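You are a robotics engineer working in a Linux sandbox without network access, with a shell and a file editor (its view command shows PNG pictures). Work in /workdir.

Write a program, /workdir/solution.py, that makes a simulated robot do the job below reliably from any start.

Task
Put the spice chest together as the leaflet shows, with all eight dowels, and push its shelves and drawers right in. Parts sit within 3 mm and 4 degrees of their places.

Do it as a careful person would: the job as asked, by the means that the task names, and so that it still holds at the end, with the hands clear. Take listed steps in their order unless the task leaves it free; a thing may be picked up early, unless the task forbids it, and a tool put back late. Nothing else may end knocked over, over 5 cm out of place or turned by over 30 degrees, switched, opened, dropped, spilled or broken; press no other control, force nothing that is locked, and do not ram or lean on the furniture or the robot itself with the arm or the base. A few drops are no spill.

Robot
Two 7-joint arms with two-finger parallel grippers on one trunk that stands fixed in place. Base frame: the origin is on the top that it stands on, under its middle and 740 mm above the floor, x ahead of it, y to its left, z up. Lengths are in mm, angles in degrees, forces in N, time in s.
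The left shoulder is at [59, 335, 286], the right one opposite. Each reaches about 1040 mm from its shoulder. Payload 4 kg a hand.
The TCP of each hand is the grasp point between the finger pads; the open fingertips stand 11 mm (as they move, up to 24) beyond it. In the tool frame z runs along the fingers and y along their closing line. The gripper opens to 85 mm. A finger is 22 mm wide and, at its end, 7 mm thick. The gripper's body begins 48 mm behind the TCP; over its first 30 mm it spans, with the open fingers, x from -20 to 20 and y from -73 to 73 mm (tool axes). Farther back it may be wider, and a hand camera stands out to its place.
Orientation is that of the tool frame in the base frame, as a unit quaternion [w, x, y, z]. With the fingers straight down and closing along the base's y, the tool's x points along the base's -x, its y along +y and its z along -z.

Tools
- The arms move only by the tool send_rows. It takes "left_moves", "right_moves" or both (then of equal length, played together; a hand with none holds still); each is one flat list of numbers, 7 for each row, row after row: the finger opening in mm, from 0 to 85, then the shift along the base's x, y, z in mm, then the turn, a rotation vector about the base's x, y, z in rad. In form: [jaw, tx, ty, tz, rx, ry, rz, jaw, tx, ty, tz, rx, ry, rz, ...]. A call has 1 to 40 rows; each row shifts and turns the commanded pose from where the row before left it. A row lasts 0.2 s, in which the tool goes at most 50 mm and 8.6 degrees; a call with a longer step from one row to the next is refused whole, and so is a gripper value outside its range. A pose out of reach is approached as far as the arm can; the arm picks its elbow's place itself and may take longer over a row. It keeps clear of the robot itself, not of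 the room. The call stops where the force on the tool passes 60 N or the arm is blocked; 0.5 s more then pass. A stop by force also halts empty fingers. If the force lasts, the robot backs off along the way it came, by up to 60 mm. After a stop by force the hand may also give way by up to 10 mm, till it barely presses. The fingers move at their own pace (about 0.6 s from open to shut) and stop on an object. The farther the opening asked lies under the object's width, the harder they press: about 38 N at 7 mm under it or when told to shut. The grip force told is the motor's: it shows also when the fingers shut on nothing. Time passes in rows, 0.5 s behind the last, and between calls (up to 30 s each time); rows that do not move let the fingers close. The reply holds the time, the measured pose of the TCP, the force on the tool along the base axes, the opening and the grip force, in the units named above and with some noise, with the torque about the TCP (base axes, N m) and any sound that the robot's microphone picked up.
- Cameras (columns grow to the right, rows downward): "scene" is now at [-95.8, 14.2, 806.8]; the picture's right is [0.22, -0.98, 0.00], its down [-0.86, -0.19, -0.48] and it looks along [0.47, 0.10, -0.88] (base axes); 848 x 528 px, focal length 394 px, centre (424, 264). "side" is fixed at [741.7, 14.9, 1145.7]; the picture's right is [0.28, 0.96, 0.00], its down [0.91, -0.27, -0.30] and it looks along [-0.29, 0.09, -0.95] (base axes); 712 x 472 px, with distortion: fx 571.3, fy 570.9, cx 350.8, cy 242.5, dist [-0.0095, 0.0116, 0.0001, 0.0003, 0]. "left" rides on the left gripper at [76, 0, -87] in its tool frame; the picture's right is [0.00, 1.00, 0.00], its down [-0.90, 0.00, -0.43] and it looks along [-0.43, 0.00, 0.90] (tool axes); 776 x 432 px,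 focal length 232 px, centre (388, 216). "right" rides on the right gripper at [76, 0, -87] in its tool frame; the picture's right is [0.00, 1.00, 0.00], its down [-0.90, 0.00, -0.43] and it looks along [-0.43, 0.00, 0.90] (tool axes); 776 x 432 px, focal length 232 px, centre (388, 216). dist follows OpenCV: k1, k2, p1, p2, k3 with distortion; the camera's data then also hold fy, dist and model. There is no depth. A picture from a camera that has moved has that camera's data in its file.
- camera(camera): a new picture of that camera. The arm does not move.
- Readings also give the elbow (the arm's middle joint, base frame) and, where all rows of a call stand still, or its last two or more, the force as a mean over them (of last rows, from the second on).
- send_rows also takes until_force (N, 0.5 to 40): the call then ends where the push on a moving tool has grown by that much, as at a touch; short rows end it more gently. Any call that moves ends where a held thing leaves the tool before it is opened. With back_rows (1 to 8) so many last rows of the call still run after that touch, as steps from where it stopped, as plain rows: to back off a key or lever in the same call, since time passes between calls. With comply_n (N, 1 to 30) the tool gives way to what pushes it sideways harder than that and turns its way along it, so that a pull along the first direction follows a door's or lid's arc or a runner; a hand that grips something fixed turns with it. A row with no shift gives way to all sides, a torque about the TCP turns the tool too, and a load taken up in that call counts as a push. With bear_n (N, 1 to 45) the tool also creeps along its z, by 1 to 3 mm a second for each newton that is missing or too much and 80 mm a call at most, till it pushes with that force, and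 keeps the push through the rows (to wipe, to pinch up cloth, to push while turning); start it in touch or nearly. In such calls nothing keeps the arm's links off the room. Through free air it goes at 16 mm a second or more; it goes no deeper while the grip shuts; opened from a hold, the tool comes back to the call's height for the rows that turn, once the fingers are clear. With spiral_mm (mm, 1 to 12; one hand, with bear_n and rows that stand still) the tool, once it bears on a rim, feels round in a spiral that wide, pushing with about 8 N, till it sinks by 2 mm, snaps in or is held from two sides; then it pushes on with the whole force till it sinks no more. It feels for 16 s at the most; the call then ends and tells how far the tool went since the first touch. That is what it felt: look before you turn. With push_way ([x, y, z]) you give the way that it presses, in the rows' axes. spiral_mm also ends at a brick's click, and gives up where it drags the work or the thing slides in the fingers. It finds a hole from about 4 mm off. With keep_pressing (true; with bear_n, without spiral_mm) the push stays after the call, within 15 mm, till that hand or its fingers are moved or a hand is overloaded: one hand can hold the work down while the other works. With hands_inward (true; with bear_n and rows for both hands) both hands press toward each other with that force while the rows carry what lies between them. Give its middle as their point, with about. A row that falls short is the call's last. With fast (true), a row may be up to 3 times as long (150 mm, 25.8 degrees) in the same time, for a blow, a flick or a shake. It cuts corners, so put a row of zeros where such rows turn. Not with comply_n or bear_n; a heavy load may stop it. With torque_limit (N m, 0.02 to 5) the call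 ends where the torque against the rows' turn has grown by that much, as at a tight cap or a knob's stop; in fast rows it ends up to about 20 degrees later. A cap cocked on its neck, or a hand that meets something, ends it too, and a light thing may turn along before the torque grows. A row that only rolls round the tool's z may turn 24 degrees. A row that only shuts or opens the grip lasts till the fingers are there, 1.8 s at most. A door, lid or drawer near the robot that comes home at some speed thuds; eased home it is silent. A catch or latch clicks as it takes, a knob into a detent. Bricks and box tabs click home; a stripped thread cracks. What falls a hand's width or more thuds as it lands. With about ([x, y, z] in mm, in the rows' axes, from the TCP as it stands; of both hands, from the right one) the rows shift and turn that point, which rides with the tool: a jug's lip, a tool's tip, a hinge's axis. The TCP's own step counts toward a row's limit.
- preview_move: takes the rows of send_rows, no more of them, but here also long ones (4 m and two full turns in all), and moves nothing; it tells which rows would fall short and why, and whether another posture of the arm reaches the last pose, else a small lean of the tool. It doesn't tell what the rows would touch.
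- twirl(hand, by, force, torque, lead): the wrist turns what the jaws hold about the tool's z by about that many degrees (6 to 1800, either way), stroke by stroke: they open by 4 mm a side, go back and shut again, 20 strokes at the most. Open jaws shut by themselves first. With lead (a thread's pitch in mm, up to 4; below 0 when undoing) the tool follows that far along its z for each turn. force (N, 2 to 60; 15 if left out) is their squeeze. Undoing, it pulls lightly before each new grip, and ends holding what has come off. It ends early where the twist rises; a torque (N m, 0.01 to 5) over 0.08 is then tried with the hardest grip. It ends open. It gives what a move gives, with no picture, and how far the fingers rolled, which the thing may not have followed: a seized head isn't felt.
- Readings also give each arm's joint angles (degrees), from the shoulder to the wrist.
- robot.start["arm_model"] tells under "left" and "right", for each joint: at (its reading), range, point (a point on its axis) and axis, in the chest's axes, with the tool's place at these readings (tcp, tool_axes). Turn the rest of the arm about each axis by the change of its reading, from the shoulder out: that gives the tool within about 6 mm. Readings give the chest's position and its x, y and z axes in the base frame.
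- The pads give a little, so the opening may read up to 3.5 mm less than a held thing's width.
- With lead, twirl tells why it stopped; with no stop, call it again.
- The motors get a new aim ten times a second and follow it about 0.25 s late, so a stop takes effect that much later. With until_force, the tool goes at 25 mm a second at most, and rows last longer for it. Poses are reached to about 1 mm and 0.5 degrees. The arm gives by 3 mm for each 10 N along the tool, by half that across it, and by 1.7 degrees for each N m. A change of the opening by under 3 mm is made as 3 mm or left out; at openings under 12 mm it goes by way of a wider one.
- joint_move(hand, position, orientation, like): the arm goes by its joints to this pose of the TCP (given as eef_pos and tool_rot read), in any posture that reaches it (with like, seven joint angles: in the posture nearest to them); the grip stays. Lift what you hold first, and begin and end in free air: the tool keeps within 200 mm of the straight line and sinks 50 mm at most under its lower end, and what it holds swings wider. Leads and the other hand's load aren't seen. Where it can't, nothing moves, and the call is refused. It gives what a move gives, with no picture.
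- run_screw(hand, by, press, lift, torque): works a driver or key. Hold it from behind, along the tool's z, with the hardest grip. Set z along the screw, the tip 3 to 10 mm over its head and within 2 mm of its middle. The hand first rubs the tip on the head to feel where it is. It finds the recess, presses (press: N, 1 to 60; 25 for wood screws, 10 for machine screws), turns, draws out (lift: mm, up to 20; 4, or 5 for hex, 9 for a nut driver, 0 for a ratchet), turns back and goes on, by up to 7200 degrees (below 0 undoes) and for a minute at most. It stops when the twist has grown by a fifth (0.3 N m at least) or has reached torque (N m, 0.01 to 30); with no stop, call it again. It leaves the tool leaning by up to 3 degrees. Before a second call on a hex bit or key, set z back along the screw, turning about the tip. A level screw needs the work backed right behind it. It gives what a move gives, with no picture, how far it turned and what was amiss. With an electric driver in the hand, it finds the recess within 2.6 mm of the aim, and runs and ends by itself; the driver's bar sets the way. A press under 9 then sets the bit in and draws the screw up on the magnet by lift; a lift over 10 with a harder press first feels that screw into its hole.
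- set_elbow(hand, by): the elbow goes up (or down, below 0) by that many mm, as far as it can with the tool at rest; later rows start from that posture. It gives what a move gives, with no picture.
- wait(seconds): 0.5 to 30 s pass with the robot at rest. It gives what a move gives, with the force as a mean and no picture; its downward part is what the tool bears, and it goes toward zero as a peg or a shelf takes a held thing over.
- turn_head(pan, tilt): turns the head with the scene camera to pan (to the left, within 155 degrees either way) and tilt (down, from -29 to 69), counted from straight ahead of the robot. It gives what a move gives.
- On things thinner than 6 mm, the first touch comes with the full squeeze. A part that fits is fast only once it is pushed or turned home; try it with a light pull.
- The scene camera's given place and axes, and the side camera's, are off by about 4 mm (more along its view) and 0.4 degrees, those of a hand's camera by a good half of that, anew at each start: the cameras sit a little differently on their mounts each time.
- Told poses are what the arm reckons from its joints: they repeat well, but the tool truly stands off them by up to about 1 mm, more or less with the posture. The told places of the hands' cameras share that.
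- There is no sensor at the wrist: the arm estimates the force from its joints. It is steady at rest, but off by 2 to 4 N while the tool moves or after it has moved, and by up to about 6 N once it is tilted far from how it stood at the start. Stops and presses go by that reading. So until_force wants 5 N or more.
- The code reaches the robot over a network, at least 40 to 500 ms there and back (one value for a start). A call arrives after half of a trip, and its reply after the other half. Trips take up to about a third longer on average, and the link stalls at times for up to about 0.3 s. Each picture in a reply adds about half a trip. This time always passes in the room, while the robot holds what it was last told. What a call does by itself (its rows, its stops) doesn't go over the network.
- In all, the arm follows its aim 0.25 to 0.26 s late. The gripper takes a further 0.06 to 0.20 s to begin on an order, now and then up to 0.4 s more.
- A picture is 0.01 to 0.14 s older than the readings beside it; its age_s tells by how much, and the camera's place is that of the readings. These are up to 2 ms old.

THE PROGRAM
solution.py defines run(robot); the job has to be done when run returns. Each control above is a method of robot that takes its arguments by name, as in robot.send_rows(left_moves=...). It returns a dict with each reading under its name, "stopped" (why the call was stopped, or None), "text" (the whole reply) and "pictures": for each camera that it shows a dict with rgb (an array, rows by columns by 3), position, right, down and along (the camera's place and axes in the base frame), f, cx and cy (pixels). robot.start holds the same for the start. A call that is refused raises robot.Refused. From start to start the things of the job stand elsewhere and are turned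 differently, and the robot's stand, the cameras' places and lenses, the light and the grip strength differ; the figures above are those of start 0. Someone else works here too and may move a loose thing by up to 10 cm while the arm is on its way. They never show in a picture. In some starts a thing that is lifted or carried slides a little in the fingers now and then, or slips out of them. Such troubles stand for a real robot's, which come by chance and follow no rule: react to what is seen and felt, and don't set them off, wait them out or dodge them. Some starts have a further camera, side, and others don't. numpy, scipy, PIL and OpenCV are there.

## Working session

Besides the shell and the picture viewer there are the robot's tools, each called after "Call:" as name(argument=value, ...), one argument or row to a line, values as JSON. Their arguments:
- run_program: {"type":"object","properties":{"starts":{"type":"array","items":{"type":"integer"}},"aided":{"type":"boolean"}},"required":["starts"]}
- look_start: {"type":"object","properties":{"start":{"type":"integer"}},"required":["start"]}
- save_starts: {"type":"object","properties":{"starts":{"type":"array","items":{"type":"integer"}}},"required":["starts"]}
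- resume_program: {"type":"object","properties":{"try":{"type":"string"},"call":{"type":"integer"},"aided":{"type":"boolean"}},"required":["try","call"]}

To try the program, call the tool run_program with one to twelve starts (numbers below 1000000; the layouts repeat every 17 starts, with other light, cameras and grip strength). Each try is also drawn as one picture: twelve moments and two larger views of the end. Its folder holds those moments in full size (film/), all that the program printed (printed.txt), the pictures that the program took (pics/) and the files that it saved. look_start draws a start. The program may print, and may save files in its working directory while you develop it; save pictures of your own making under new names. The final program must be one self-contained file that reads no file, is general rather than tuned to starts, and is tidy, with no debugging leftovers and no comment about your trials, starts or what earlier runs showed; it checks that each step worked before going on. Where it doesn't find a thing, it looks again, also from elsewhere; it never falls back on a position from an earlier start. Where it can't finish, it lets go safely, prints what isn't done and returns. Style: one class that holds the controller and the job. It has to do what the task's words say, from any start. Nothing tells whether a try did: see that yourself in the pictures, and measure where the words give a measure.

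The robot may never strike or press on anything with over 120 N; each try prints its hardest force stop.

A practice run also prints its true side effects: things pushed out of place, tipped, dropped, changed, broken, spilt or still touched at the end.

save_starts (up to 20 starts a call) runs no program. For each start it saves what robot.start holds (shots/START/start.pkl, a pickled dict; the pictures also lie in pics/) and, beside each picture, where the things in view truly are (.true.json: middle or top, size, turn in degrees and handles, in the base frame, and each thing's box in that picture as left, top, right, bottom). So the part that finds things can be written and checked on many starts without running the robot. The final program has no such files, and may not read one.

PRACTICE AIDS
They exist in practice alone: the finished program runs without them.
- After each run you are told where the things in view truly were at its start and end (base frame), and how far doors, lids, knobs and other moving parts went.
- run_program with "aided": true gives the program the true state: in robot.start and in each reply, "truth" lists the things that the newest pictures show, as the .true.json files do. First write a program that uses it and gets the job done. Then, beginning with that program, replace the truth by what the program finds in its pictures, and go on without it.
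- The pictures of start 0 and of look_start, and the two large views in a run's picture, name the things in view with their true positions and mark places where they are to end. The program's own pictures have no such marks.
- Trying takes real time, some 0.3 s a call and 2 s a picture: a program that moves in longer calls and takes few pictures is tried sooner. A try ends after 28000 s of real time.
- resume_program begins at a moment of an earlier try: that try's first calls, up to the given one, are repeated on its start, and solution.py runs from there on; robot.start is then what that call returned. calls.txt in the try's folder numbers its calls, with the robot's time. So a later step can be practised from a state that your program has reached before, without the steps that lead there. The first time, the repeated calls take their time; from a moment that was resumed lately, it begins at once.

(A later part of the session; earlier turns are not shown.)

```bash
cd /workdir && cat src/00_head.py src/10_arm.py src/20_see.py
```

```text
"""Puts the spice chest together with two arms and their hand cameras.

Lengths are in mm and angles in degrees; a pose is a 4 x 4 matrix in the base frame.
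A part's own frame lies under its middle, with x across the chest, y to its back and z up.
"""
import itertools
import math

import cv2
import numpy as np
from scipy import fft, sparse
from scipy.spatial.transform import Rotation


def shift(x=0.0, y=0.0, z=0.0):
    pose = np.eye(4)
    pose[:3, 3] = x, y, z
    return pose


def turn(axis, angle):
    pose = np.eye(4)
    pose[:3, :3] = Rotation.from_euler(axis, angle, degrees=True).as_matrix()
    return pose


def nudge(step):
    """The pose of a shift and a rotation vector, given as six numbers."""
    pose = shift(*step[:3])
    pose[:3, :3] = Rotation.from_rotvec(step[3:6], degrees=True).as_matrix()
    return pose


def change(start, end):
    """The shift and the rotation vector from one pose to another, in the outer axes."""
    twist = Rotation.from_matrix(end[:3, :3] @ start[:3, :3].T).as_rotvec(degrees=True)
    return np.r_[end[:3, 3] - start[:3, 3], twist]


def changed(pose, step):
    """The pose that such a change leads to."""
    return shift(*(pose[:3, 3] + step[:3])) @ nudge([0, 0, 0, *step[3:]]) @ shift(*-pose[:3, 3]) @ pose


def carry(pose, points):
    return np.asarray(points, float) @ pose[:3, :3].T + pose[:3, 3]


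def heading(pose):
    return np.degrees(np.arctan2(pose[1, 0], pose[0, 0]))


def unit(vectors):
    return vectors / np.maximum(np.linalg.norm(vectors, axis=-1, keepdims=True), 1e-9)


def lattice(*axes):
    return np.array(list(itertools.product(*axes)), float)


def tip(jaw):
    """How far the fingertips stand beyond the TCP at this opening."""
    return np.sqrt(57.15 ** 2 - (jaw / 2 - 5.4) ** 2) - 32.8


inverse = np.linalg.inv
HANDS = ('left', 'right')
DOWN = turn('y', 180)                       # fingers down, closing along y
UPPER_ARM, FOREARM, WRIST = 420.8, 314.4, 309.5
STIFFNESS = 1000.0                          # of each joint, N m per rad
SAG = 0.33                                  # what the tool gives besides, mm per N
PAD = 4.5                                   # radius of the balls that stand for the finger pads
BEVEL = 1.5                                 # of the shelves' edges
CAMERA = np.array([76.0, 0, -87])           # a hand camera's place in the tool frame
SURE, LIKELY = 0.7, 0.5                     # shares of a thing's edges that a picture has to bear out

# Each kind of thing as boxes (x0, x1, y0, y1, z0, z1).
BOXES = {
    'plinth': [(-86, 86, -65, 65, 0, 26)],
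    'side': [(-8, 8, -60, 60, 0, 148)],
    'back': [(-66.5, 66.5, -3, 3, 0, 147)],
    'shelf': [(-66.5, 66.5, -54, 54, 0, 8)],
    'top': [(-86, 86, -65, 65, 0, 18), (-70, 70, 16, 28, 18, 54)],
    'drawer': [(-61, 61, -54, -42, 0, 43), (-60.5, -54.5, -42, 54, 0, 41), (54.5, 60.5, -42, 54, 0, 41),
               (-54.5, 54.5, 48, 54, 0, 41), (-54.5, 54.5, -42, 48, 0, 5), (-6, 6, -72, -54, 15, 27)],
    'dowel': [(-4, 4, -4, 4, 0, 35)],
    'block': [(-72, 72, -40, 40, 0, 20)],
    'siderack': [(-65, 65, -65, 65, 0, 30)],
    'shelfrack': [(-70, 70, -80, 80, 0, 28)],
    'leaflet': [(-210, 210, 0, 3, 0, 300)],
    'stand': [(-210, 210, 0, 190, 0, 4)],
    'foot': [(-110, 55, -40, 40, 0, 115)],
    'pole': [(-24, 24, -18, 18, 0, 800)],
}
HOLES = {'plinth': lattice((-70, 70), (-35, 27), (26,)), 'side': lattice((0,), (-36, 26), (148,)),
         'block': lattice((-54, -18, 18, 54), (-22, 22), (20,))}
DEPTHS = {'plinth': 16, 'side': 22}                                # of the holes for the dowels
DRAWERS = ('drawer red', 'drawer yellow', 'drawer green')          # from the bottom up, as in the leaflet
HUES = dict(zip(DRAWERS, ((0.3, -0.25), (0.35, 0.2), (-0.35, 0.2))))     # of their fronts against the bare wood

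# What stands together at the start: each member's pose in the frame of its group.
GROUPS = {
    'plinth': {'plinth': shift()},
    'top': {'top': shift()},
    **{name: {name: shift()} for name in DRAWERS},
    'block': {'block': shift(), **{f'dowel {i}': shift(x, y, 8) for i, (x, y, _) in enumerate(HOLES['block'])}},
    'siderack': {'siderack': shift(), 'side left': shift(-36, 0, 8), 'side right': shift(36, 0, 8)},
    'shelfrack': {'shelfrack': shift(), 'back': shift(0, 58, 8) @ turn('x', -3),
                  'shelf 0': shift(0, -62, 62) @ turn('x', -90), 'shelf 1': shift(0, -4, 62) @ turn('x', -90)},
    'stand': {'stand': shift(), 'leaflet': turn('x', -30)},
}
FIXED = {'foot': shift(), 'pole': shift(-10, 0, 100) @ turn('y', -12)}

# Each part's place in the chest, whose frame is the plinth's.
PLACES = {
    'side left': shift(-70, 1, 26), 'side right': shift(70, 1, 26), 'back': shift(0, 52.3, 26),
    'shelf 0': shift(0, -5, 70), 'shelf 1': shift(0, -5, 122), 'top': shift(0, 0, 174),
    **{name: shift(0, -5, 26 + 52 * level) for level, name in enumerate(DRAWERS)},
}
# How each kind of part is handled: the poses in which it looks the same, the tool's poses on it, the width that
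# the fingers close on, their play before that, and how far it is lifted to be free. The interim grips serve to
# move a part to a better spot.
BOTH_WAYS = (shift(), turn('z', 180))
HANDLING = {
    'plinth': dict(alike=[shift()], width=70, play=15, lift=30,
                   grips=[shift(x, -4, 44.5) @ way @ DOWN for x in (-70, 70) for way in BOTH_WAYS]),
    'dowel': dict(alike=[turn('z', yaw) for yaw in range(0, 360, 15)], width=8, play=13, lift=40,
                  grips=[shift(z=38.3) @ DOWN],
                  lying=[shift(z=z) @ turn('y', tilt) @ shift(z=reach) @ way @ DOWN
                         for tilt, z, reach in ((90, 28, 21.3), (80, 27, 23.2), (68, 27, 25.4)) for way in BOTH_WAYS],
                  interim=[shift(z=17.5) @ turn('x', 90) @ shift(x, 0, reach) @ way @ DOWN
                           for x, reach in ((0, 20), (-7, 21.6), (7, 21.6)) for way in BOTH_WAYS]),
    'side': dict(alike=[shift()], width=16, play=18, lift=35,
                 grips=[shift(0, -5, 140) @ turn('x', tilt) @ turn('z', 90) @ way @ DOWN
                        for tilt in (0, 20, -20) for way in BOTH_WAYS]),
    'back': dict(alike=BOTH_WAYS, width=6, play=20, lift=35,
                 grips=[shift(z=140) @ turn('y', tilt) @ DOWN for tilt in (0, 20, -20)]),
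    'shelf': dict(alike=[shift(), shift(z=8) @ turn('y', 180)], width=8, play=18, lift=35,
                  grips=[shift(way * x, y, 4) @ turn('x', 90) @ turn('y', way * skew) @ DOWN for way in (1, -1)
                         for skew, x, y in ((0, 0, -48), (18, 0, -48), (36, 0, -48), (54, 15, -48), (72, 42, -45),
                                            (90, 52, -40))][1:]),
    'top': dict(alike=[shift()], width=12, play=20, lift=30,
                grips=[shift(0, 22, 45 + abs(tilt) / 10) @ turn('y', tilt) @ way @ DOWN
                       for tilt in (0, 20, -20, 40, -40) for way in BOTH_WAYS]),
    'drawer': dict(alike=[shift()], width=6, play=20, lift=30,
                   grips=[shift(x, y, 21) @ turn('x', tilt) @ turn('z', 90) @ way @ DOWN @ shift(z=-22)
                          for tilt, y in ((12, -20), (28, -9), (45, 4)) for x in (-57.5, 57.5) for way in BOTH_WAYS],
                   interim=[wall @ shift(0, np.sign(tilt) * 6, 21) @ turn('x', tilt) @ turn('z', 90) @ way @ DOWN
                            @ shift(z=-22) for tilt in (0, 25, -25, 45, -45) for way in BOTH_WAYS
                            for wall in (shift(-57.5, 3), shift(57.5, 3), shift(0, 51) @ turn('z', 90))]),
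}
# For what slides in: the middle of its leading edge, with z along its way, the length of that way, how much of it
# is done in the grip, its half width and that of its opening, and how far out it may seem to be when it is in.
SLIDING = {
    'back': dict(lead=turn('x', 180), way=148, held=148, half=66.5, wall=67),
    'shelf': dict(lead=shift(0, 54, 4) @ turn('x', -90), way=108, held=42, half=66.5, wall=67, doubt=3),
    'drawer': dict(lead=shift(0, 54, 20.5) @ turn('x', -90), way=108, held=42, half=60.5, wall=62, doubt=9),
}
SINK = np.array([0, 0, -1.0])
# Steps (shifts and turns) by which a thing may be off: on the table, between the fingers, and a lying dowel.
SHOVES = lattice(range(-24, 25, 3), range(-24, 25, 3), (0,), (0,), (0,), np.linspace(-9, 9, 13))
SLIPS = lattice(range(-10, 11, 2), (0,), range(-10, 15, 2), (0,), np.linspace(-12, 12, 17), (0,))
ROLLS = lattice((0,), range(-12, 13, 2), (-3, 0, 3), range(-15, 16, 5), (0,), (0,))
LEVELS = (0, 5, 19, 26, 29, 130)                                   # heights of the flat tops that it may lie on
LYING = shift(z=4) @ turn('y', 90) @ shift(z=-17.5)                # a dowel that has fallen over


class Unfinished(Exception):
    """A step of the job did not work."""


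class SpiceChest:
    """The controller of both arms and the job that they do."""

    def __init__(self, robot):
        self.robot = robot
        self.state = robot.start
        self.arms = {hand: self.read_arm(hand) for hand in HANDS}
        for hand, arm in self.arms.items():
            tool, points, axes = self.chain(hand, np.zeros((1, 7)))
            arm.update(sign=np.sign(axes[0].sum(1)), upright=tool[0, :3, :3], shoulder=points[0, 1])
        self.aim = {hand: self.tool(hand) for hand in HANDS}
        self.jaw = dict.fromkeys(HANDS, 85.0)
        self.mount = {source: np.zeros(6) for source in (*HANDS, 'scene')}
        self.where = dict(FIXED)
        self.group = {}
        self.origin = {}
        self.astray, self.fitted = set(), set()
        self.held = dict.fromkeys(HANDS)
        self.outlines = {kind: self.outline(kind) for kind in BOXES}

    # ------------------------------------------------------------------ the arms' geometry

    def read_arm(self, hand):
        model = self.state['arm_model'][hand]
        trunk = np.array(self.state['chest position'])
        axis = unit(np.array(model['axis'], float))
        tool = shift(*(model['tcp'] + trunk))
        tool[:3, :3] = Rotation.from_matrix(np.transpose(model['tool_axes'])).as_matrix()
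        return dict(at=np.array(model['at']), point=model['point'] + trunk, axis=axis, tool=tool,
                    range=np.array(model['range']), cross=np.cross(np.eye(3)[None], axis[:, None]))

    def joints(self, hand):
        return np.array(self.state[hand + '_joint angles'], float)

    def tool(self, hand):
        w, x, y, z = self.state[hand + '_tool_rot']
        pose = shift(*self.state[hand + '_eef_pos'])
        pose[:3, :3] = Rotation.from_quat([x, y, z, w]).as_matrix()
        return pose

    def force(self, hand):
        return np.array(self.state[hand + '_wrist_force'], float)

    def chain(self, hand, postures):
        """The tool's poses, the joints' places and the joints' axes for many postures."""
        arm = self.arms[hand]
        angle = np.radians(postures - arm['at'])[:, :, None, None]
        turns = np.eye(3) + np.sin(angle) * arm['cross'] + (1 - np.cos(angle)) * (arm['cross'] @ arm['cross'])
        poses = np.tile(np.eye(4), (len(postures), 1, 1))
        rotation, offset = poses[:, :3, :3].copy(), 0
        points, axes = np.empty((2, len(postures), 7, 3))
        for i in range(7):
            points[:, i] = rotation @ arm['point'][i] + offset
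            axes[:, i] = rotation @ arm['axis'][i]
            rotation = rotation @ turns[:, i]
            offset = points[:, i] - rotation @ arm['point'][i]
        poses[:, :3, :3], poses[:, :3, 3] = rotation, offset
        return poses @ arm['tool'], points, axes

    @staticmethod
    def jacobian(poses, points, axes):
        """Per joint, the tool's motion in m and rad for one rad."""
        return np.concatenate([np.cross(axes, poses[:, None, :3, 3] - points) / 1000, axes], 2)

    def follow(self, hand, postures, goals, rounds=3):
        """The postures that the least joint motion leads to at the goals, and what they miss by."""
        for left in range(rounds, -1, -1):
            poses, points, axes = self.chain(hand, postures)
            miss = np.c_[(goals[:, :3, 3] - poses[:, :3, 3]) / 1000,
                         np.cross(poses[:, :3, :3], goals[:, :3, :3], axis=1).sum(2) / 2]
            if not left:
                return postures, 1000 * np.linalg.norm(miss, axis=1)
            motion = self.jacobian(poses, points, axes)
            pull = np.linalg.solve(motion.transpose(0, 2, 1) @ motion + 1e-6 * np.eye(6), miss[..., None])
            postures = postures + np.clip(np.degrees(motion @ pull)[..., 0], -25, 25)

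    def postures(self, hand, goals, swivel, bend):
        """Postures for the goals, with the elbow swung from upright and the wrist bent one way."""
        arm = self.arms[hand]
        wrist = goals[:, :3, 3] - WRIST * goals[:, :3, 2] - arm['shoulder']
        span = np.clip(np.linalg.norm(wrist, axis=1, keepdims=True), 150, UPPER_ARM + FOREARM - 2)
        out = unit(wrist)
        aside = unit(np.cross([0, 0, 1.0], out))
        along = (UPPER_ARM ** 2 - FOREARM ** 2 + span ** 2) / (2 * span)
        swing = np.radians(swivel)[:, None]
        elbow = out * along + np.sqrt(UPPER_ARM ** 2 - along ** 2) * (
            np.cross(out, aside) * np.cos(swing) + aside * np.sin(swing))
        lean = np.where((elbow[:, :2] * out[:, :2]).sum(1) < 0, -1, 1)
        first = np.c_[np.arctan2(lean * elbow[:, 1], lean * elbow[:, 0]), lean * np.arccos(elbow[:, 2] / UPPER_ARM)]
        upper = Rotation.from_euler('ZY', first)
        fore = unit(upper.inv().apply(out * span - elbow))
        second = np.c_[np.arctan2(fore[:, 1], fore[:, 0]), np.arccos(fore[:, 2])]
        rest = (upper * Rotation.from_euler('ZY', second)).inv().as_matrix() @ goals[:, :3, :3] @ arm['upright'].T
        third = np.c_[np.arctan2(bend * rest[:, 1, 2], bend * rest[:, 0, 2]),
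                      bend * np.arccos(np.clip(rest[:, 2, 2], -1, 1)),
                      np.arctan2(bend * rest[:, 2, 1], -bend * rest[:, 2, 0])]
        return self.follow(hand, np.degrees(np.c_[first, second, third]) * arm['sign'], goals)

    @staticmethod
    def hand_balls(jaw):
        """The gripper and the wrist as balls (x, y, z, radius) in the tool frame."""
        end, half = tip(jaw), jaw / 2
        finger = [(x, half + 3.5, end - z, PAD) for x in (-7, 0, 7) for z in (4, 11, 18, 25, 32)]
        crank = np.radians(39 - 0.54 * jaw)
        root, pivot = np.array([half + 7.8, end - 45]), np.array([30.6, -83.5])
        heel, knuckle = root + (17.9, -6.5), pivot + 31.7 * np.array([np.cos(crank), np.sin(crank)])
        links = [root + (1, 6), (root + heel) / 2, *np.linspace(heel, knuckle, 5), (knuckle + pivot) / 2]
        finger += [(x, y, z, 8) for x in (-7, 7) for y, z in links]
        finger += [(x, y, z, 8) for x in (-12, 12) for y, z in np.linspace(root, (13.2, -77.5), 5)[:3]]
        body = [(0, -15, -66, 22), (0, 15, -66, 22), (0, 0, -110, 38), (0, 0, -135, 40)]
        body += [(0, 0, z, 46) for z in range(-170, -311, -35)]
        body += [(52, y, -165, 26) for y in (-22, 0, 22)] + [(48, 0, -112, 22), (81, 0, -99, 27)]
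< truncated lines 284-291 >
...art == 1 else 0.1, 1, count)[:, None]
            centres = points[:, None, start] * (1 - share) + points[:, None, end] * share
            links.append(np.concatenate([centres, np.full((len(postures), count, 1), radius)], 2))
        riding = extra[:, :3] @ poses[:, :3, :3].transpose(0, 2, 1) + poses[:, None, :3, 3]
        radii = np.broadcast_to(extra[:, 3:], (len(postures), len(extra), 1))
        return np.concatenate(links + [np.concatenate([riding, radii], 2)], 1)

    def column(self, hand):
        """The arm's foot, up to its shoulder, as balls."""
        x, y, _ = self.arms[hand]['point'][0]
        return np.array([(x, y, z, 52) for z in range(20, 301, 40)], float)

    def body(self, hand):
        """The whole arm as it stands now, as balls."""
        arm = self.balls(hand, self.joints(hand)[None], self.hand_balls(self.state[hand + '_opening']))[0]
        return np.r_[self.column(hand), arm]

    # ------------------------------------------------------------------ seeing

    @staticmethod
    def kind(name):
        return name.split()[0]

    @staticmethod
    def outline(kind):
        """Points on the edges of a kind of thing: place, direction, both faces' normals, weight, round or not."""
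        samples = []

        def ring(centre, radius, count, weight, wall):
            for angle in np.linspace(0, 2 * np.pi, count, endpoint=False):
                out = np.array([np.cos(angle), np.sin(angle), 0])
                samples.append([*(centre + radius * out), -out[1], out[0], 0, 0, 0, 1,
                                *(out if wall else (0, 0, 1)), weight, wall])

        if kind == 'dowel':
            ring(np.array([0, 0, 34.4]), 3.8, 16, 1, True)
            samples += [[x, y, 35 - z, a, b, c, 0, 0, -1, *rest] for x, y, z, a, b, c, _, _, _, *rest in samples]
            for angle, z in lattice(np.arange(0, 360, 20), (5, 10, 14, 18, 22, 26, 30)):
                faces = [turn('z', angle + half)[:3, 0] for half in (-10, 10)]
                samples.append([*carry(turn('z', angle), (4, 0, z)), 0, 0, 1, *faces[0], *faces[1], 1, True])
            return np.array(samples, float)
        boxes = np.reshape(BOXES[kind], (-1, 3, 2))[:4]
        for number, box in enumerate(boxes):
            crest = kind == 'top' and number == 1
            for axis, first, second in itertools.product(range(3), (0, 1), (0, 1)):
                i, j = (axis + 1) % 3, (axis + 2) % 3
                length = box[axis, 1] - box[axis, 0]
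                count = int(np.clip(length / 5, 4, 24))
                for share in (np.arange(count) + 0.5) / count * 0.92 + 0.04:
                    point = np.empty(3)
                    point[[axis, i, j]] = box[axis, 0] + share * length, box[i, first], box[j, second]
                    if crest:
                        point[2] = 18 + (point[2] - 18) * (1 - 14 / 36 * (point[0] / 70) ** 2)
                    normals = np.eye(3)[[i, j]] * [[2 * first - 1], [2 * second - 1]]
                    probes = point + 0.8 * np.array([normals[0] - normals[1], normals[1] - normals[0]])
                    buried = ((probes[:, None] > boxes[..., 0]) & (probes[:, None] < boxes[..., 1])).all(2)
                    if kind == 'shelf' and axis != 2:
                        samples += [[*point - BEVEL * other, *np.eye(3)[axis], *face, *unit(face + other), 1, True]
                                    for face, other in (normals, normals[::-1])]
                    elif not np.delete(buried, number, 1).any():
                        samples.append([*point, *np.eye(3)[axis], *normals.ravel(), 1, False])
        for hole in HOLES.get(kind, ()):
            ring(hole - (0, 0, 0.7), 4.3 if kind == 'block' else 3.9, 12, 2, False)
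        return np.array(samples, float)

    def solids(self, names, poses=None):
        """The boxes of these things, each as the pose of its middle and its half sizes."""
        found = []
        for name in names:
            for box in np.reshape(BOXES[self.kind(name)], (-1, 3, 2)):
                pose = (poses or self.where)[name] @ shift(*box.mean(1))
                found.append((pose, np.diff(box)[:, 0] / 2))
        return found

    def corners(self, names):
        return [carry(pose, lattice((-1, 1), (-1, 1), (-1, 1)) * half) for pose, half in self.solids(names)]

    def view(self, source, picture):
        """A picture with its camera's pose and a mask of what the robot does not hide."""
        camera = shift(*picture['position'])
        camera[:3, :3] = Rotation.from_matrix(
            np.transpose([picture[key] for key in ('right', 'down', 'along')])).as_matrix()
        rgb = picture['rgb'].astype(np.float32)
        height, width = rgb.shape[:2]
        rows, columns = np.mgrid[2:height:4, 2:width:4]
        rays = unit(np.dstack([columns - picture['cx'], rows - picture['cy'], np.full(rows.shape, picture['f'])]))
        balls = np.concatenate([self.body(each) for each in HANDS])
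        centres = carry(inverse(camera), balls[:, :3])
        distance = np.linalg.norm(centres, axis=1)
        apart = distance > balls[:, 3] + 30
        limit = np.sqrt(distance[apart] ** 2 - (balls[apart, 3] + 1.5) ** 2)
        hidden = (rays @ centres[apart].T > limit).any(2)
        clear = cv2.resize((~hidden).astype(np.uint8), (width, height), interpolation=cv2.INTER_NEAREST)
        clear = cv2.erode(clear, np.ones((7, 7), np.uint8), borderType=cv2.BORDER_CONSTANT, borderValue=0)
        tones = np.log(rgb + 10) @ np.float32([[1 / 3, 1, -0.5], [1 / 3, 0, 1], [1 / 3, -1, -0.5]])
        plain = tones[:height // 2:4, ::4].reshape(-1, 3)
        plain = plain[(plain[:, 0] > 4) & (np.abs(plain[:, 2]) < 0.12)]
        grey = np.median(plain[plain[:, 1] <= np.percentile(plain[:, 1], 15)], 0) if len(plain) else (4.7, 0, 0)
        return dict(source=source, camera=camera, f=picture['f'], centre=np.array([picture['cx'], picture['cy']]),
                    rgb=cv2.GaussianBlur(rgb, (0, 0), 0.5), tones=cv2.GaussianBlur(tones, (0, 0), 0.8),
                    grey=grey, clear=clear)

    def snap(self, source):
        return self.view(source, self.robot.camera(camera=source)['pictures'][source])

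    def eye(self, view, mount=None):
        return view['camera'] @ nudge(self.mount[view['source']] if mount is None else mount)

    def project(self, view, points, mount=None):
        seen = carry(inverse(self.eye(view, mount)), points)
        return view['centre'] + view['f'] * seen[..., :2] / np.maximum(seen[..., 2:], 1)

    @staticmethod
    def sample(image, pixels, method=cv2.INTER_LINEAR):
        at = np.clip(pixels - 0.5, -9, 4000).astype(np.float32).reshape(len(pixels), -1, 2)
        values = cv2.remap(image, at[..., 0], at[..., 1], method)
        return values.reshape(pixels.shape[:-1] + image.shape[2:])

    def tone(self, view, points):
        """The brightness and the two hues that a picture shows at these points, against the table's."""
        return np.median(self.sample(view['tones'], self.project(view, points)), 0) - view['grey']

    def in_sight(self, view, points, solids):
        """Which points lie in the picture, with neither the robot nor a box before them."""
        seen = self.sample(view['clear'], self.project(view, points), cv2.INTER_NEAREST) > 0
        eye = self.eye(view)[:3, 3]
        for pose, half in solids:
            origin = carry(inverse(pose), eye)
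            rays = (points - eye) @ pose[:3, :3]
            rays = np.where(np.abs(rays) < 1e-6, 1e-6, rays)
            ends = (np.array([0.4 - half, half - 0.4])[:, None] - origin) / rays
            enter, leave = ends.min(0).max(1), ends.max(0).min(1)
            seen &= ~((enter < leave) & (enter > 0) & (enter < 1 - 2 / np.linalg.norm(rays, axis=1)))
        return seen

    def edges(self, view, samples, solids, span):
        """Finds the picture's edge beside each visible sample, within span pixels."""
        points, eye = samples[:, :3], self.eye(view)[:3, 3]
        sight = unit(eye - points)
        facing = np.sort([(samples[:, 6:9] * sight).sum(1), (samples[:, 9:12] * sight).sum(1)], 0)
        usable = np.where(samples[:, 13] > 0, (facing[0] < 0) & (facing[1] > 0),
                          (facing[1] > 0.08) & ((facing[0] < 0) | (facing[0] > 0.08)))
        index = np.flatnonzero(usable)
        if len(index):
            index = index[self.in_sight(view, points[index], solids)]
        if not len(index):
            return None
        pixels = self.project(view, points[index])
        across = unit(self.project(view, points[index] + samples[index, 3:6] * 0.1) - pixels)[:, ::-1] * (1, -1)
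        steps = np.arange(-span - 1, span + 1.01, 0.25)
        profile = self.sample(view['rgb'], pixels[:, None] + across[:, None] * steps[:, None], cv2.INTER_CUBIC)
        slope = profile[:, 6:] - profile[:, :-6]
        strength, steps = np.linalg.norm(slope, axis=2), steps[3:-3]
        peaks = (strength[:, 1:-1] >= strength[:, :-2]) & (strength[:, 1:-1] > strength[:, 2:])
        best = 1 + (np.sqrt(strength[:, 1:-1]) * peaks * np.exp(-0.7 * (steps[1:-1] / span) ** 2)).argmax(1)
        row = np.arange(len(best))
        before, peak, after = (strength[row, best + k] for k in (-1, 0, 1))
        offset = steps[best] + 0.125 * np.clip((before - after) / np.minimum(before - 2 * peak + after, -1e-6), -1, 1)
        contrast = peak / (profile[row, best + 3].mean(1) + 40) * peaks[row, best - 1]
        return dict(index=index, pixels=pixels + across * offset[:, None], across=across,
                    sign=np.sign(slope[row, best].sum(1)), trust=np.clip((contrast - 0.05) / 0.15, 0, 1))

    @staticmethod
    def moved(samples, pose):
        axes = (samples[:, 3:12].reshape(-1, 3) @ pose[:3, :3].T).reshape(-1, 9)
        return np.c_[carry(pose, samples[:, :3]), axes, samples[:, 12:]]

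    def model(self, members):
        """The edge samples of things with these poses, without the holes that dowels fill."""
        local = np.concatenate([self.moved(self.outlines[self.kind(name)], place) for name, place in members.items()])
        for name, place in members.items():
            if self.kind(name) == 'dowel':
                apart = np.linalg.norm(local[:, :3] - carry(place, (0, 0, 19)), axis=1)
                local = local[(local[:, 12] < 2) | (apart > 12)]
        return local

    def trace(self, members, local, pose, views, span):
        """For each picture that shows some of these things' edges, what it shows beside them."""
        solids = self.solids([name for name in self.where if name not in members])
        solids += self.solids([name for name in members if self.kind(name) != 'dowel'],
                              {name: pose @ place for name, place in members.items()})
        return [(view, seen) for view in views if (seen := self.edges(view, self.moved(local, pose), solids, span))]

    def guesses(self, members, pose, views, steps, count=3):
        """Of the poses that these steps lead to, a few whose edges lie near edges in the pictures."""
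        local = self.model(members)
        poses = np.tile(np.eye(4), (len(steps), 1, 1))
        poses[:, :3, :3], poses[:, :3, 3] = Rotation.from_rotvec(steps[:, 3:], degrees=True).as_matrix(), steps[:, :3]
        score, found = np.zeros(len(steps)), []
        for view, seen in self.trace(members, local, pose, views, 2):
            points = self.spread(pose @ poses, local[seen['index'], :3])
            scale = view['f'] / np.linalg.norm(points[0] - self.eye(view)[:3, 3], axis=1, keepdims=True)
            pixels, aside = self.project(view, points), seen['across'] * np.maximum(1.5 * scale, 1)
            first, second = (self.sample(view['rgb'], pixels + way * aside) for way in (1, -1))
            contrast = np.linalg.norm(first - second, axis=2) / ((first + second).mean(2) / 2 + 40)
            score += np.clip(contrast / 0.3, 0, 1).sum(1)
        score *= 1 - 0.003 * np.linalg.norm(steps, axis=1)
        for _ in range(count):
            found.append(pose @ poses[score.argmax()])
            score[np.abs(steps - steps[score.argmax()]).max(1) < 4] = -1
        return found

    def match(self, members, pose, views, leeway, steps, enough=SURE):
        """Like fit; where that bears out too little, it also starts from the poses that the steps lead to."""
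        best = first = self.fit(members, pose, views, leeway)
        if 0 < first[2] and first[1] < enough:
            for guess in self.guesses(members, pose, views, steps):
                other = self.fit(members, guess, views, leeway, (4, 3, 2))
                if other[1] > max(best[1], first[1] + 0.08) and other[2] > 0.6 * first[2]:
                    best = other
        return best

    def fit(self, members, pose, views, leeway=(9, 9, 0, 0, 0, 5), spans=(6, 3, 2), mount=None):
        """Lays things that move as one onto the pictures' edges.

        members gives their poses in a common frame and pose the guess for that frame, which may be off by
        leeway along and about its own axes. With mount, the camera's seat is fitted too, within that leeway.
        Returns the pose, the share of its edges that the pictures bear out, and how many were in sight.
        """
        local, source = self.model(members), views[0]['source']
        seat = self.mount[source].copy()
        prior = np.r_[leeway, np.zeros(6) if mount is None else mount, 0.3]
        free, values = np.flatnonzero(prior), np.zeros(13)

        def misses(values):
            points = carry(pose @ nudge(values), local[:, :3])
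            seats = None if mount is None else seat + values[6:12]
            return np.concatenate([
                ((self.project(view, points[seen['index']], seats) - seen['pixels']) * seen['across']).sum(1)
                - values[12] * seen['sign'] for view, seen in found])

        for span in spans:
            found = self.trace(members, local, pose @ nudge(values), views, span)
            if not found:
                return pose, 0.0, 0
            weight = np.concatenate([local[seen['index'], 12] for _, seen in found])
            trust = np.concatenate([seen['trust'] for _, seen in found])
            miss = misses(values)
            slopes = np.transpose([(misses(values + 0.02 * np.eye(13)[k]) - miss) / 0.02 for k in free])
            step = np.zeros(len(free))
            for scale in np.geomspace(span / 2, span / 6, 5):
                heed = weight * trust / (1 + ((miss + slopes @ step) / scale) ** 2) ** 2 / (span / 3) ** 2
                normal = slopes.T @ (slopes * heed[:, None]) + np.diag(prior[free] ** -2.0)
                step = -np.linalg.solve(normal, slopes.T @ (heed * miss) + values[free] / prior[free] ** 2)
            values[free] += step
            if mount is not None:
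                self.mount[source] = seat + values[6:12]
        agree = np.minimum(2 * trust, 1) * (np.abs(miss + slopes @ step) < 0.9)
        return pose @ nudge(values), float(agree @ weight / weight.sum()), len(weight)
```

```bash
cd /workdir && cat src/25_search.py src/30_move.py
```

```text
    def layer(self, views, z, corner, shape, grain):
        """What the pictures show of a level plane: its edges, by doubled angle, and its three tones."""
        xs, ys = np.meshgrid(*(corner[k] + grain * np.arange(2 * shape[k]) / 2 for k in (0, 1)), indexing='ij')
        points = np.dstack([xs, ys, np.full(xs.shape, z)])
        total, weights = np.zeros((*xs.shape, 5), np.float32), np.full(xs.shape, 0.05, np.float32)
        for view in views:
            pixels = self.project(view, points)
            rays = self.eye(view)[:3, 3] - points
            steep = np.maximum(rays[..., 2], 0) / np.linalg.norm(rays, axis=2)
            weight = cv2.erode(self.sample(view['clear'], pixels, cv2.INTER_NEAREST), np.ones((5, 5), np.uint8))
            weight = weight * steep ** 4 * (self.eye(view)[:3, 2] @ -rays.transpose(0, 2, 1) > 20)
            tones = cv2.GaussianBlur(self.sample(view['tones'], pixels), (0, 0), 0.8)
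            gx, gy = (cv2.Sobel(tones, cv2.CV_32F, k, 1 - k) / 4 for k in (0, 1))
            xx, yy, xy = (gx * gx).sum(2), (gy * gy).sum(2), (gx * gy).sum(2)
            edge = np.dstack([xx - yy, 2 * xy]) / (xx + yy + 0.02)[..., None]
            total += np.dstack([edge, tones - view['grey']]) * weight[..., None]
            weights += weight
        total /= weights[..., None]
        total[..., :2] = cv2.GaussianBlur(total[..., :2], (0, 0), 1.0)
        return total[::2, ::2]

    def pattern(self, members):
        """What marks things from above: level outlines, and spots whose tone differs from that beside them."""
        lines, spots = {}, {}

        def line(start, end):
            along = end - start
            points = np.linspace(start, end, int(np.linalg.norm(along) / 3) + 3)[1:-1]
            normal = np.full(len(points), np.degrees(np.arctan2(along[0], -along[1])))
            lines.setdefault(2 * round(points[:, 2].mean() / 2), []).append(np.c_[points[:, :2], normal])

        def spot(inner, outer, tone):
            spots.setdefault((2 * round(inner[:, 2].mean() / 2), tone), []).append((inner[:, :2], outer[:, :2]))

        def around(points, radius):
            return (points[:, None] + radius * lattice((-1, 1), (-1, 1), (0,))).reshape(-1, 3)

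        kinds = {self.kind(name) for name in members}
        hidden = {'siderack', 'shelfrack'} | (kinds - {'top'} if 'top' in kinds else {'shelf'} if 'plinth' in kinds else set())
        for name, place in members.items():
            kind = self.kind(name)
            box = np.reshape((-61, 61, -54, 54, 0, 42) if kind == 'drawer' else BOXES[kind][0], (3, 2))
            up = np.abs(place[2, :3]).argmax()
            i, j = (up + 1) % 3, (up + 2) % 3
            corners = np.full((5, 3), float(box[up, int(place[2, up] > 0)]))
            corners[:, i], corners[:, j] = box[i, [0, 1, 1, 0, 0]], box[j, [0, 0, 1, 1, 0]]
            corners = carry(place, corners)
            across = np.arange(-54, 55, 6)
            if kind in hidden:
                continue
            if kind == 'dowel' and up == 2:
                head = corners[:4].mean(0, keepdims=True) - (0, 0, 5)
                spot(head, around(head, 11), (0.45, 0.25, 0))
                continue
            if kind == 'stand':
                ends = np.arange(-200, 201, 10)
                line(*carry(place, [(-200, 0, 3), (200, 0, 3)]))
                spot(carry(place, lattice(ends, (20,), (10,))), carry(place, lattice(ends, (-20,), (10,))), (0.4, 0, 0))
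                continue
            if kind == 'leaflet':
                for ends in ([(-200, 0, 300), (200, 0, 300)], [(-210, 0, 140), (-210, 0, 160)], [(210, 0, 140), (210, 0, 160)]):
                    line(*carry(place, ends))
                continue
            for start, end in itertools.pairwise(corners):
                line(start, end)
            sizes = np.diff(box)[[i, j], 0]
            if kind == 'drawer':
                front, inside = (carry(place, lattice(across, ys, (42,))) for ys in ((-48,), (-10, 10, 30)))
                spot(front, inside, (0, HUES[name][0], 0))
                spot(front, inside, (0, 0, HUES[name][1]))
            elif kind == 'shelf' and up != 2 or kind == 'dowel' or (sizes.min() > 100 and 'side' not in kinds - {kind}):
                rim = np.concatenate([np.linspace(start, end, 9)[1:-1] for start, end in itertools.pairwise(corners)])
                out = np.repeat(unit(corners[1:] + corners[:-1] - 2 * corners[:4].mean(0)), 7, 0)
                spot(rim - out * min(sizes.min() / 2, 10), rim + out * 9, (0.45, 0, 0) if kind == 'shelf' else (0, 0.5, 0))
            if kind == 'top':
                for y in (16, 28):
                    line(*carry(place, [(-54, y, 50), (54, y, 50)]))
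            if kind in HOLES and up == 2 and not kinds & {'dowel', 'back'} and (kind == 'side' or len(members) == 1):
                holes = carry(place, HOLES[kind])
                beside = carry(place, np.r_[HOLES[kind] + (0, 11, 0), HOLES[kind] - (0, 11, 0)])
                spot(holes, beside, (-0.5 if kind == 'side' else -0.3, 0, 0))
        return ([(z, np.concatenate(each)) for z, each in lines.items()],
                [(z, *map(np.concatenate, zip(*each)), tone) for (z, tone), each in spots.items()])

    def search(self, members, views, middle=(450, -30), reach=(560, 720), count=4):
        """The likeliest poses, within reach of a place, of things that stand together; each with its score."""
        lines, spots = self.pattern(members)
        grain, margin = (8.0, 280) if 'stand' in members else (3.5, 115)
        shape = tuple(fft.next_fast_len(int(2 * (each + margin) / grain), True) for each in reach)
        corner = np.array(middle) - grain * np.array(shape) / 2
        spectra = {z: fft.rfft2(self.layer(views, z, corner, shape, grain), axes=(0, 1))
                   for z in {term[0] for term in lines + spots}}

        def stencil(points, values, yaw):
            cells = -(points @ turn('z', yaw)[:2, :2].T) / grain
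            image, low = np.zeros(shape, np.float32), np.floor(cells).astype(int)
            for step in lattice((0, 1), (0, 1)).astype(int):
                share = np.prod(1 - np.abs(cells - low - step), axis=1)
                np.add.at(image, tuple(((low + step) % shape).T), values * share / len(points))
            return fft.rfft2(image)

        best, yaws = np.full(shape, -1.0), np.zeros(shape)
        for yaw in range(0, 360, 5):
            terms = []
            for z, line in lines:
                doubled = np.radians(2 * (line[:, 2] + yaw))
                terms.append(1.5 * sum(spectra[z][..., k] * stencil(line[:, :2], wave(doubled), yaw)
                                       for k, wave in enumerate((np.cos, np.sin))))
            for z, inner, outer, tone in spots:
                terms.append(spectra[z][..., 2:] @ np.float32(np.divide(tone, np.dot(tone, tone)))
                             * (stencil(inner, 1, yaw) - stencil(outer, 1, yaw)))
            score = np.mean([np.clip(fft.irfft2(term, shape), -0.5, 1) for term in terms], 0)
            yaws[score > best] = yaw
            best = np.maximum(best, score)
        places = corner + grain * np.dstack(np.meshgrid(*map(np.arange, shape), indexing='ij'))
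        best[(np.abs(places - middle) > reach).any(2)] = -1
        found = []
        for _ in range(count):
            cell = np.unravel_index(best.argmax(), shape)
            found.append((shift(*places[cell]) @ turn('z', yaws[cell]), best[cell]))
            best[np.linalg.norm(places - places[cell], axis=2) < 25] = -1
        return found

    # ------------------------------------------------------------------ planning

    def load(self, name, grip):
        """A held thing as small balls in the tool frame; grip is the tool's pose in its frame."""
        points = [lattice(*(np.linspace(low, high, int((high - low) / 28) + 2) for low, high in box))
                  for box in np.reshape(BOXES[self.kind(name)], (-1, 3, 2))]
        points = carry(inverse(grip), np.concatenate(points))
        return np.c_[points, np.zeros(len(points))]

    def gap(self, balls, skip=(), table=True):
        """For each set of balls, the least distance to the table and the things; the pads need less of it."""
        flat = balls.reshape(-1, 4).astype(np.float32)
        least = np.minimum(flat[:, 2] - flat[:, 3], 60) if table else np.full(len(flat), 60, np.float32)
        for pose, half in self.solids([name for name in self.where if name not in skip]):
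            extent = np.abs(pose[:3, :3]) @ half + 60
            near = np.flatnonzero(flat[:, 2] - flat[:, 3] < pose[2, 3] + extent[2])
            near = near[(np.abs(flat[near, :2] - pose[:2, 3]) < extent[:2] + flat[near, 3:]).all(1)]
            beyond = np.abs((flat[near, :3] - pose[:3, 3]) @ pose[:3, :3]) - half
            distance = np.linalg.norm(np.maximum(beyond, 0), axis=1) + np.minimum(beyond.max(1), 0)
            least[near] = np.minimum(least[near], distance - flat[near, 3])
        least[flat[:, 3] == PAD] *= 4
        return least.reshape(balls.shape[:-1]).min(-1)

    def room(self, hand, postures, jaw, skip=(), load=None, other=None):
        """The free room round the arm, and round what it carries, in each posture."""
        extra = self.hand_balls(jaw) if load is None else np.r_[self.hand_balls(jaw), load]
        balls = self.balls(hand, postures, extra)
        least = self.gap(balls, skip)
        mate = HANDS[hand == 'left']
        other = self.body(mate) if other is None else other
        outer = balls[:, 12:] if load is not None else balls[:, 12:][:, balls[0, 12:, 3] > 20]
        for own, rest in ((balls[:, balls[0, :, 3] > 20], other[other[:, 3] > 20]), (outer, self.column(hand))):
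            for ball in rest:
                least = np.minimum(least, (np.linalg.norm(own[..., :3] - ball[:3], axis=2) - own[..., 3]).min(1)
                                   - ball[3] - 15)
        return least

    def margin(self, hand, postures):
        limits = self.arms[hand]['range']
        return np.minimum(postures - limits[:, 0], limits[:, 1] - postures).min(-1)

    def rate(self, hand, routes, jaw, skip=(), start=None):
        """The cost of the best way to run each route of tool poses, and the posture to enter it in."""
        routes = np.array(routes)
        ways = lattice(range(len(routes)), (0, 20, -20, 40, -40, 65, -65), (1, -1))
        which = ways[:, 0].astype(int)
        posture, miss = self.postures(hand, routes[which, -1], ways[:, 1], ways[:, 2])
        path = [posture]
        for k in range(routes.shape[1] - 2, -1, -1):
            posture, off = self.follow(hand, posture, routes[which, k])
            path.insert(0, posture)
            miss = np.maximum(miss, off)
        path = np.stack(path, 1)
        margin = self.margin(hand, path).min(1)
        start = np.broadcast_to(self.joints(hand) if start is None else start, (len(routes), 7))[which]
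        cost = (np.abs(path[:, 0] - start).max(1) / 30 + np.abs(ways[:, 1]) / 12 + np.maximum(15 - margin, 0) / 2
                + 3 * (ways[:, 2] < 0) + 3 * (path[:, 0, 5] * start[:, 5] < 0)
                + np.maximum(40 - path[..., 3].min(1), 0) / 3 + np.maximum(25 - np.abs(path[..., 5]).min(1), 0) / 5)
        cost[(miss > 0.5) | (margin < 4) | (path[..., 3].min(1) < 14)] = np.inf
        alive = np.flatnonzero(np.isfinite(cost))
        if len(alive):
            mate = HANDS[hand == 'left']
            parked = self.balls(mate, self.rest(mate)[None], self.hand_balls(85))[0]
            room = self.room(hand, path[alive].reshape(-1, 7), jaw, skip, other=np.r_[self.column(mate), parked])
            room = room.reshape(len(alive), -1).min(1)
            cost[alive] += np.where(room < 0, np.inf, np.maximum(14 - room, 0) ** 2 / 8)
        best = cost.reshape(len(routes), -1).argmin(1) + np.arange(len(routes)) * (len(ways) // len(routes))
        return cost[best], path[best, 0]

    def perch(self, hand, bearing, radius, tilt=0):
        """A posture high over the table, with the camera on the far side."""
        pose = (shift(*self.arms[hand]['shoulder'][:2]) @ turn('z', bearing) @ shift(radius, 0, 380)
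                @ turn('y', -tilt) @ turn('z', 180) @ DOWN)
        return self.postures(hand, pose[None], np.zeros(1), np.ones(1))[0][0]

    def rest(self, hand):
        return self.perch(hand, 15 if hand == 'left' else -15, 320)

    def exits(self, hand, posture, skip, load):
        """The postures, 40 mm apart, on the best straight way up and out from one, and the room in each."""
        pose = self.chain(hand, posture[None])[0][0]
        inward = unit((self.arms[hand]['shoulder'] - pose[:3, 3]) * (1, 1, 0))
        options = []
        for rank, aside in enumerate((0 * inward, 0.5 * inward, -pose[:3, 2], -0.5 * inward, 1.5 * inward)):
            step, stack = 40 * unit(aside - SINK), [posture]
            while len(stack) < 9:
                (ahead,), (miss,) = self.follow(hand, stack[-1][None], (shift(*step * len(stack)) @ pose)[None])
                if miss > 0.5 or self.margin(hand, ahead) < 4 or ahead[3] < 18:
                    break
                stack.append(ahead)
            room = self.room(hand, np.array(stack), self.jaw[hand], skip, load)
            count = np.argmax(np.r_[room, -99] < min(room[0], 10) - 3)
            options.append((min(room[:count].max(), 50) + min(count, 6) * step[2] / 8 - 4 * rank, stack[:count], room))
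            if options[-1][0] > 75:
                break
        return max(options, key=lambda option: option[0])[1:]

    def way(self, hand, goal):
        """The postures of a free way to a goal; the tool goes straight to the first and from the last."""
        skip, load = (), None
        if self.held[hand]:
            skip = self.riders(self.held[hand][0])
            load = np.concatenate([self.load(each, inverse(self.where[each]) @ self.tool(hand)) for each in skip])
        (outs, out_room), (ins, in_room) = (self.exits(hand, each, skip, load) for each in (self.joints(hand), goal))
        options, chance = [], np.random.default_rng(0)
        for (up, first), (down, last) in itertools.product(enumerate(outs), enumerate(ins)):
            middle, needed = (first + last) / 2, np.clip(min(out_room[up], in_room[down]) - 2, 12, 25)
            arch = np.array([0, -1, 0, 0, 0, 0.5 * np.sign(middle[5]), 0])
            detours = [[], [middle + 20 * arch], [middle + 40 * arch]]
            if up == len(outs) - 1 and down == len(ins) - 1:
                detours += [[middle + 25 * arch + each] for each in chance.normal(0, 30, (150, 7))]
            for detour in detours:
                stops = [first, *detour, last]
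                effort = np.abs(np.diff(stops, axis=0)).max(1).sum() / 20 + (up + down) / 5 + 0.6 * bool(up) + 0.6 * bool(down)
                options.append((effort + sum(np.abs(each - middle).sum() for each in detour) / 8, needed, stops))
        fallback = 0, None
        for _, needed, stops in sorted(options, key=lambda option: option[0]):
            path = np.concatenate([np.linspace(a, b, int(np.abs(b - a).max() / 3) + 4)
                                   for a, b in itertools.pairwise(stops)])
            if self.margin(hand, path).min() < min(3, self.margin(hand, stops[0])):
                continue
            room = self.room(hand, path, self.jaw[hand], skip, load).min()
            if room >= needed:
                return stops
            if room > fallback[0] + 1:
                fallback = room, stops
        if fallback[1] is None:
            raise Unfinished(f'the {hand} arm finds no free way')
        self.say('   tight way', fallback[0])
        return fallback[1]

    # ------------------------------------------------------------------ moving

    def riders(self, name):
        """The things that move with this one."""
        return [each for each, group in self.group.items() if group == self.group[name]]

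    def put(self, name, pose):
        """Notes a thing's new pose, and that of all that moves with it."""
        motion = pose @ inverse(self.where[name])
        for each in self.riders(name):
            self.where[each] = motion @ self.where[each]

    def call(self, control, **arguments):
        """Works a control and keeps track of what is held; tells whether it ran to its end."""
        self.state = getattr(self.robot, control)(**arguments)
        for hand in filter(self.held.get, HANDS):
            name, grip = self.held[hand]
            self.put(name, self.tool(hand) @ inverse(grip))
            if self.state[hand + '_opening'] < self.width(name, grip) - 4:
                self.held[hand] = None
                self.astray.add(name)
                raise Unfinished(f'the {name} has slipped out of the fingers')
        return not self.state['stopped'] and 'out of reach' not in self.state['text']

    def go(self, hand, *goals, jaw=None, step=45, pause=0, **options):
        """Takes the tool straight from pose to pose; tells whether nothing stopped it."""
        if jaw is not None:
            self.jaw[hand] = float(jaw)
        rows = []
        for start, goal in itertools.pairwise((self.aim[hand], *goals)):
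            move = change(start, goal)
            count = int(np.ceil(max(np.linalg.norm(move[:3]) / step, np.linalg.norm(move[3:]) / 8, 0.5)))
            rows += [self.jaw[hand], *(move[:3] / count).tolist(), *np.radians(move[3:] / count).tolist()] * count
        rows += [self.jaw[hand], 0, 0, 0, 0, 0, 0] * pause
        for first in range(0, len(rows), 280):
            if not self.call('send_rows', **{hand + '_moves': rows[first:first + 280]}, **options):
                self.aim[hand] = self.tool(hand)
                return False
        self.aim[hand] = goals[-1]
        return True

    def glide(self, hand, *goals, **options):
        """A move through free air, which has to arrive."""
        if not self.go(hand, *goals, **options):
            raise Unfinished(f'the {hand} hand was stopped: {self.state["stopped"] or "out of reach"}')

    def grip(self, hand, jaw):
        self.go(hand, self.aim[hand], jaw=jaw)
        return self.state[hand + '_opening']

    def swing(self, hand, goal):
        """Takes the arm to a posture along a straight line in its joints."""
        start = self.joints(hand)
        path = self.chain(hand, np.linspace(start, goal, 9))[0]
        places = path[:, :3, 3]
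        direct = (np.linalg.norm(places - np.linspace(places[0], places[-1], 9), axis=1).max() < 130
                  and places[:, 2].min() > places[[0, -1], 2].min() - 30)
        x, y, z, w = Rotation.from_matrix(path[-1, :3, :3]).as_quat().tolist()
        try:
            arrived = direct and self.call('joint_move', hand=hand, position=places[-1].tolist(),
                                           orientation=[w, x, y, z], like=goal.tolist())
        except self.robot.Refused:
            self.say('REFUSED', start, goal)
            if np.abs(goal - start).max() < 30:
                return self.glide(hand, *path[1:])
            direct = False
        if not direct:
            self.swing(hand, (start + goal) / 2)
            return self.swing(hand, goal)
        self.aim[hand] = path[-1] if arrived else self.tool(hand)
        if not arrived:
            raise Unfinished(f'the {hand} arm was stopped: {self.state["stopped"]}')

    def travel(self, hand, goal):
        """Takes the arm to a posture round everything known, with the other arm out of the way."""
        mate = HANDS[hand == 'left']
        for each, posture in ((mate, self.rest(mate)), (hand, goal)):
            pose = self.chain(each, posture[None])[0][0]
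            move = change(self.tool(each), pose)
            if np.linalg.norm(move[:3]) < 3 and np.linalg.norm(move[3:]) < 2:
                continue
            stops = self.way(each, posture)
            if np.any(stops[0] != self.joints(each)):
                self.glide(each, self.chain(each, stops[0][None])[0][0])
            for stop in stops[1:]:
                self.swing(each, stop)
            if np.any(stops[-1] != posture):
                self.glide(each, pose)

    def settle(self, hand, goal, within=0.4, tries=4):
        """Brings the tool to a pose as closely as it will go, across its own axis above all."""
        wanted = goal
        for attempt in range(tries):
            self.glide(hand, wanted, step=25)
            miss = change(self.tool(hand), goal)
            across = np.linalg.norm(miss[:3] @ goal[:3, :2])
            if across < within + 0.05 * attempt and abs(miss[:3] @ goal[:3, 2]) < 1 and np.abs(miss[3:]).max() < 0.3:
                break
            wanted = changed(wanted, miss * 0.6)
        return changed(wanted, miss * 0.5) @ inverse(goal)

    def give(self, hand, direction):
        """How the tool's aim runs ahead of it for each newton that it pushes with."""
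        motion = self.jacobian(*self.chain(hand, self.joints(hand)[None]))[0]
        twist = motion.T @ (motion[:, :3] @ direction / STIFFNESS)
        return np.r_[1000 * twist[:3] + SAG * direction, np.degrees(twist[3:])]

    def press(self, hand, start, direction, touch, depth, limit, trim=np.eye(4)):
        """Pushes along a straight line from start, allowing for the arm's give, so that no side load builds up.

        It expects to meet resistance after touch mm, and ends at depth or at limit newtons.
        Returns how far the tool went; the push is taken off again.
        """
        give = self.give(hand, direction)
        spring = give[:3] @ direction
        skew = give / spring - np.r_[direction, 0, 0, 0]
        idle = self.force(hand) @ direction
        sent, lag, stiff, gone = touch, 0, 0.5, 0
        while True:
            step = np.clip((limit - lag / spring) * spring + 0.5, 1.5, 3.5)
            sent += step
            goal = changed(trim @ start, np.r_[direction * sent, 0, 0, 0] + skew * (lag + stiff * step))
            free = self.go(hand, goal, step=6)
            gone = (self.tool(hand) - start)[:3, 3] @ direction
            stiff = np.clip((sent - gone - lag) / step, 0, 1)
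            lag = max(sent - gone, 0)
            if not free or gone >= depth or idle - self.force(hand) @ direction >= limit or lag > 1.6 * limit * spring:
                break
        self.go(hand, shift(*direction * gone) @ trim @ start, step=8)
        return gone
```

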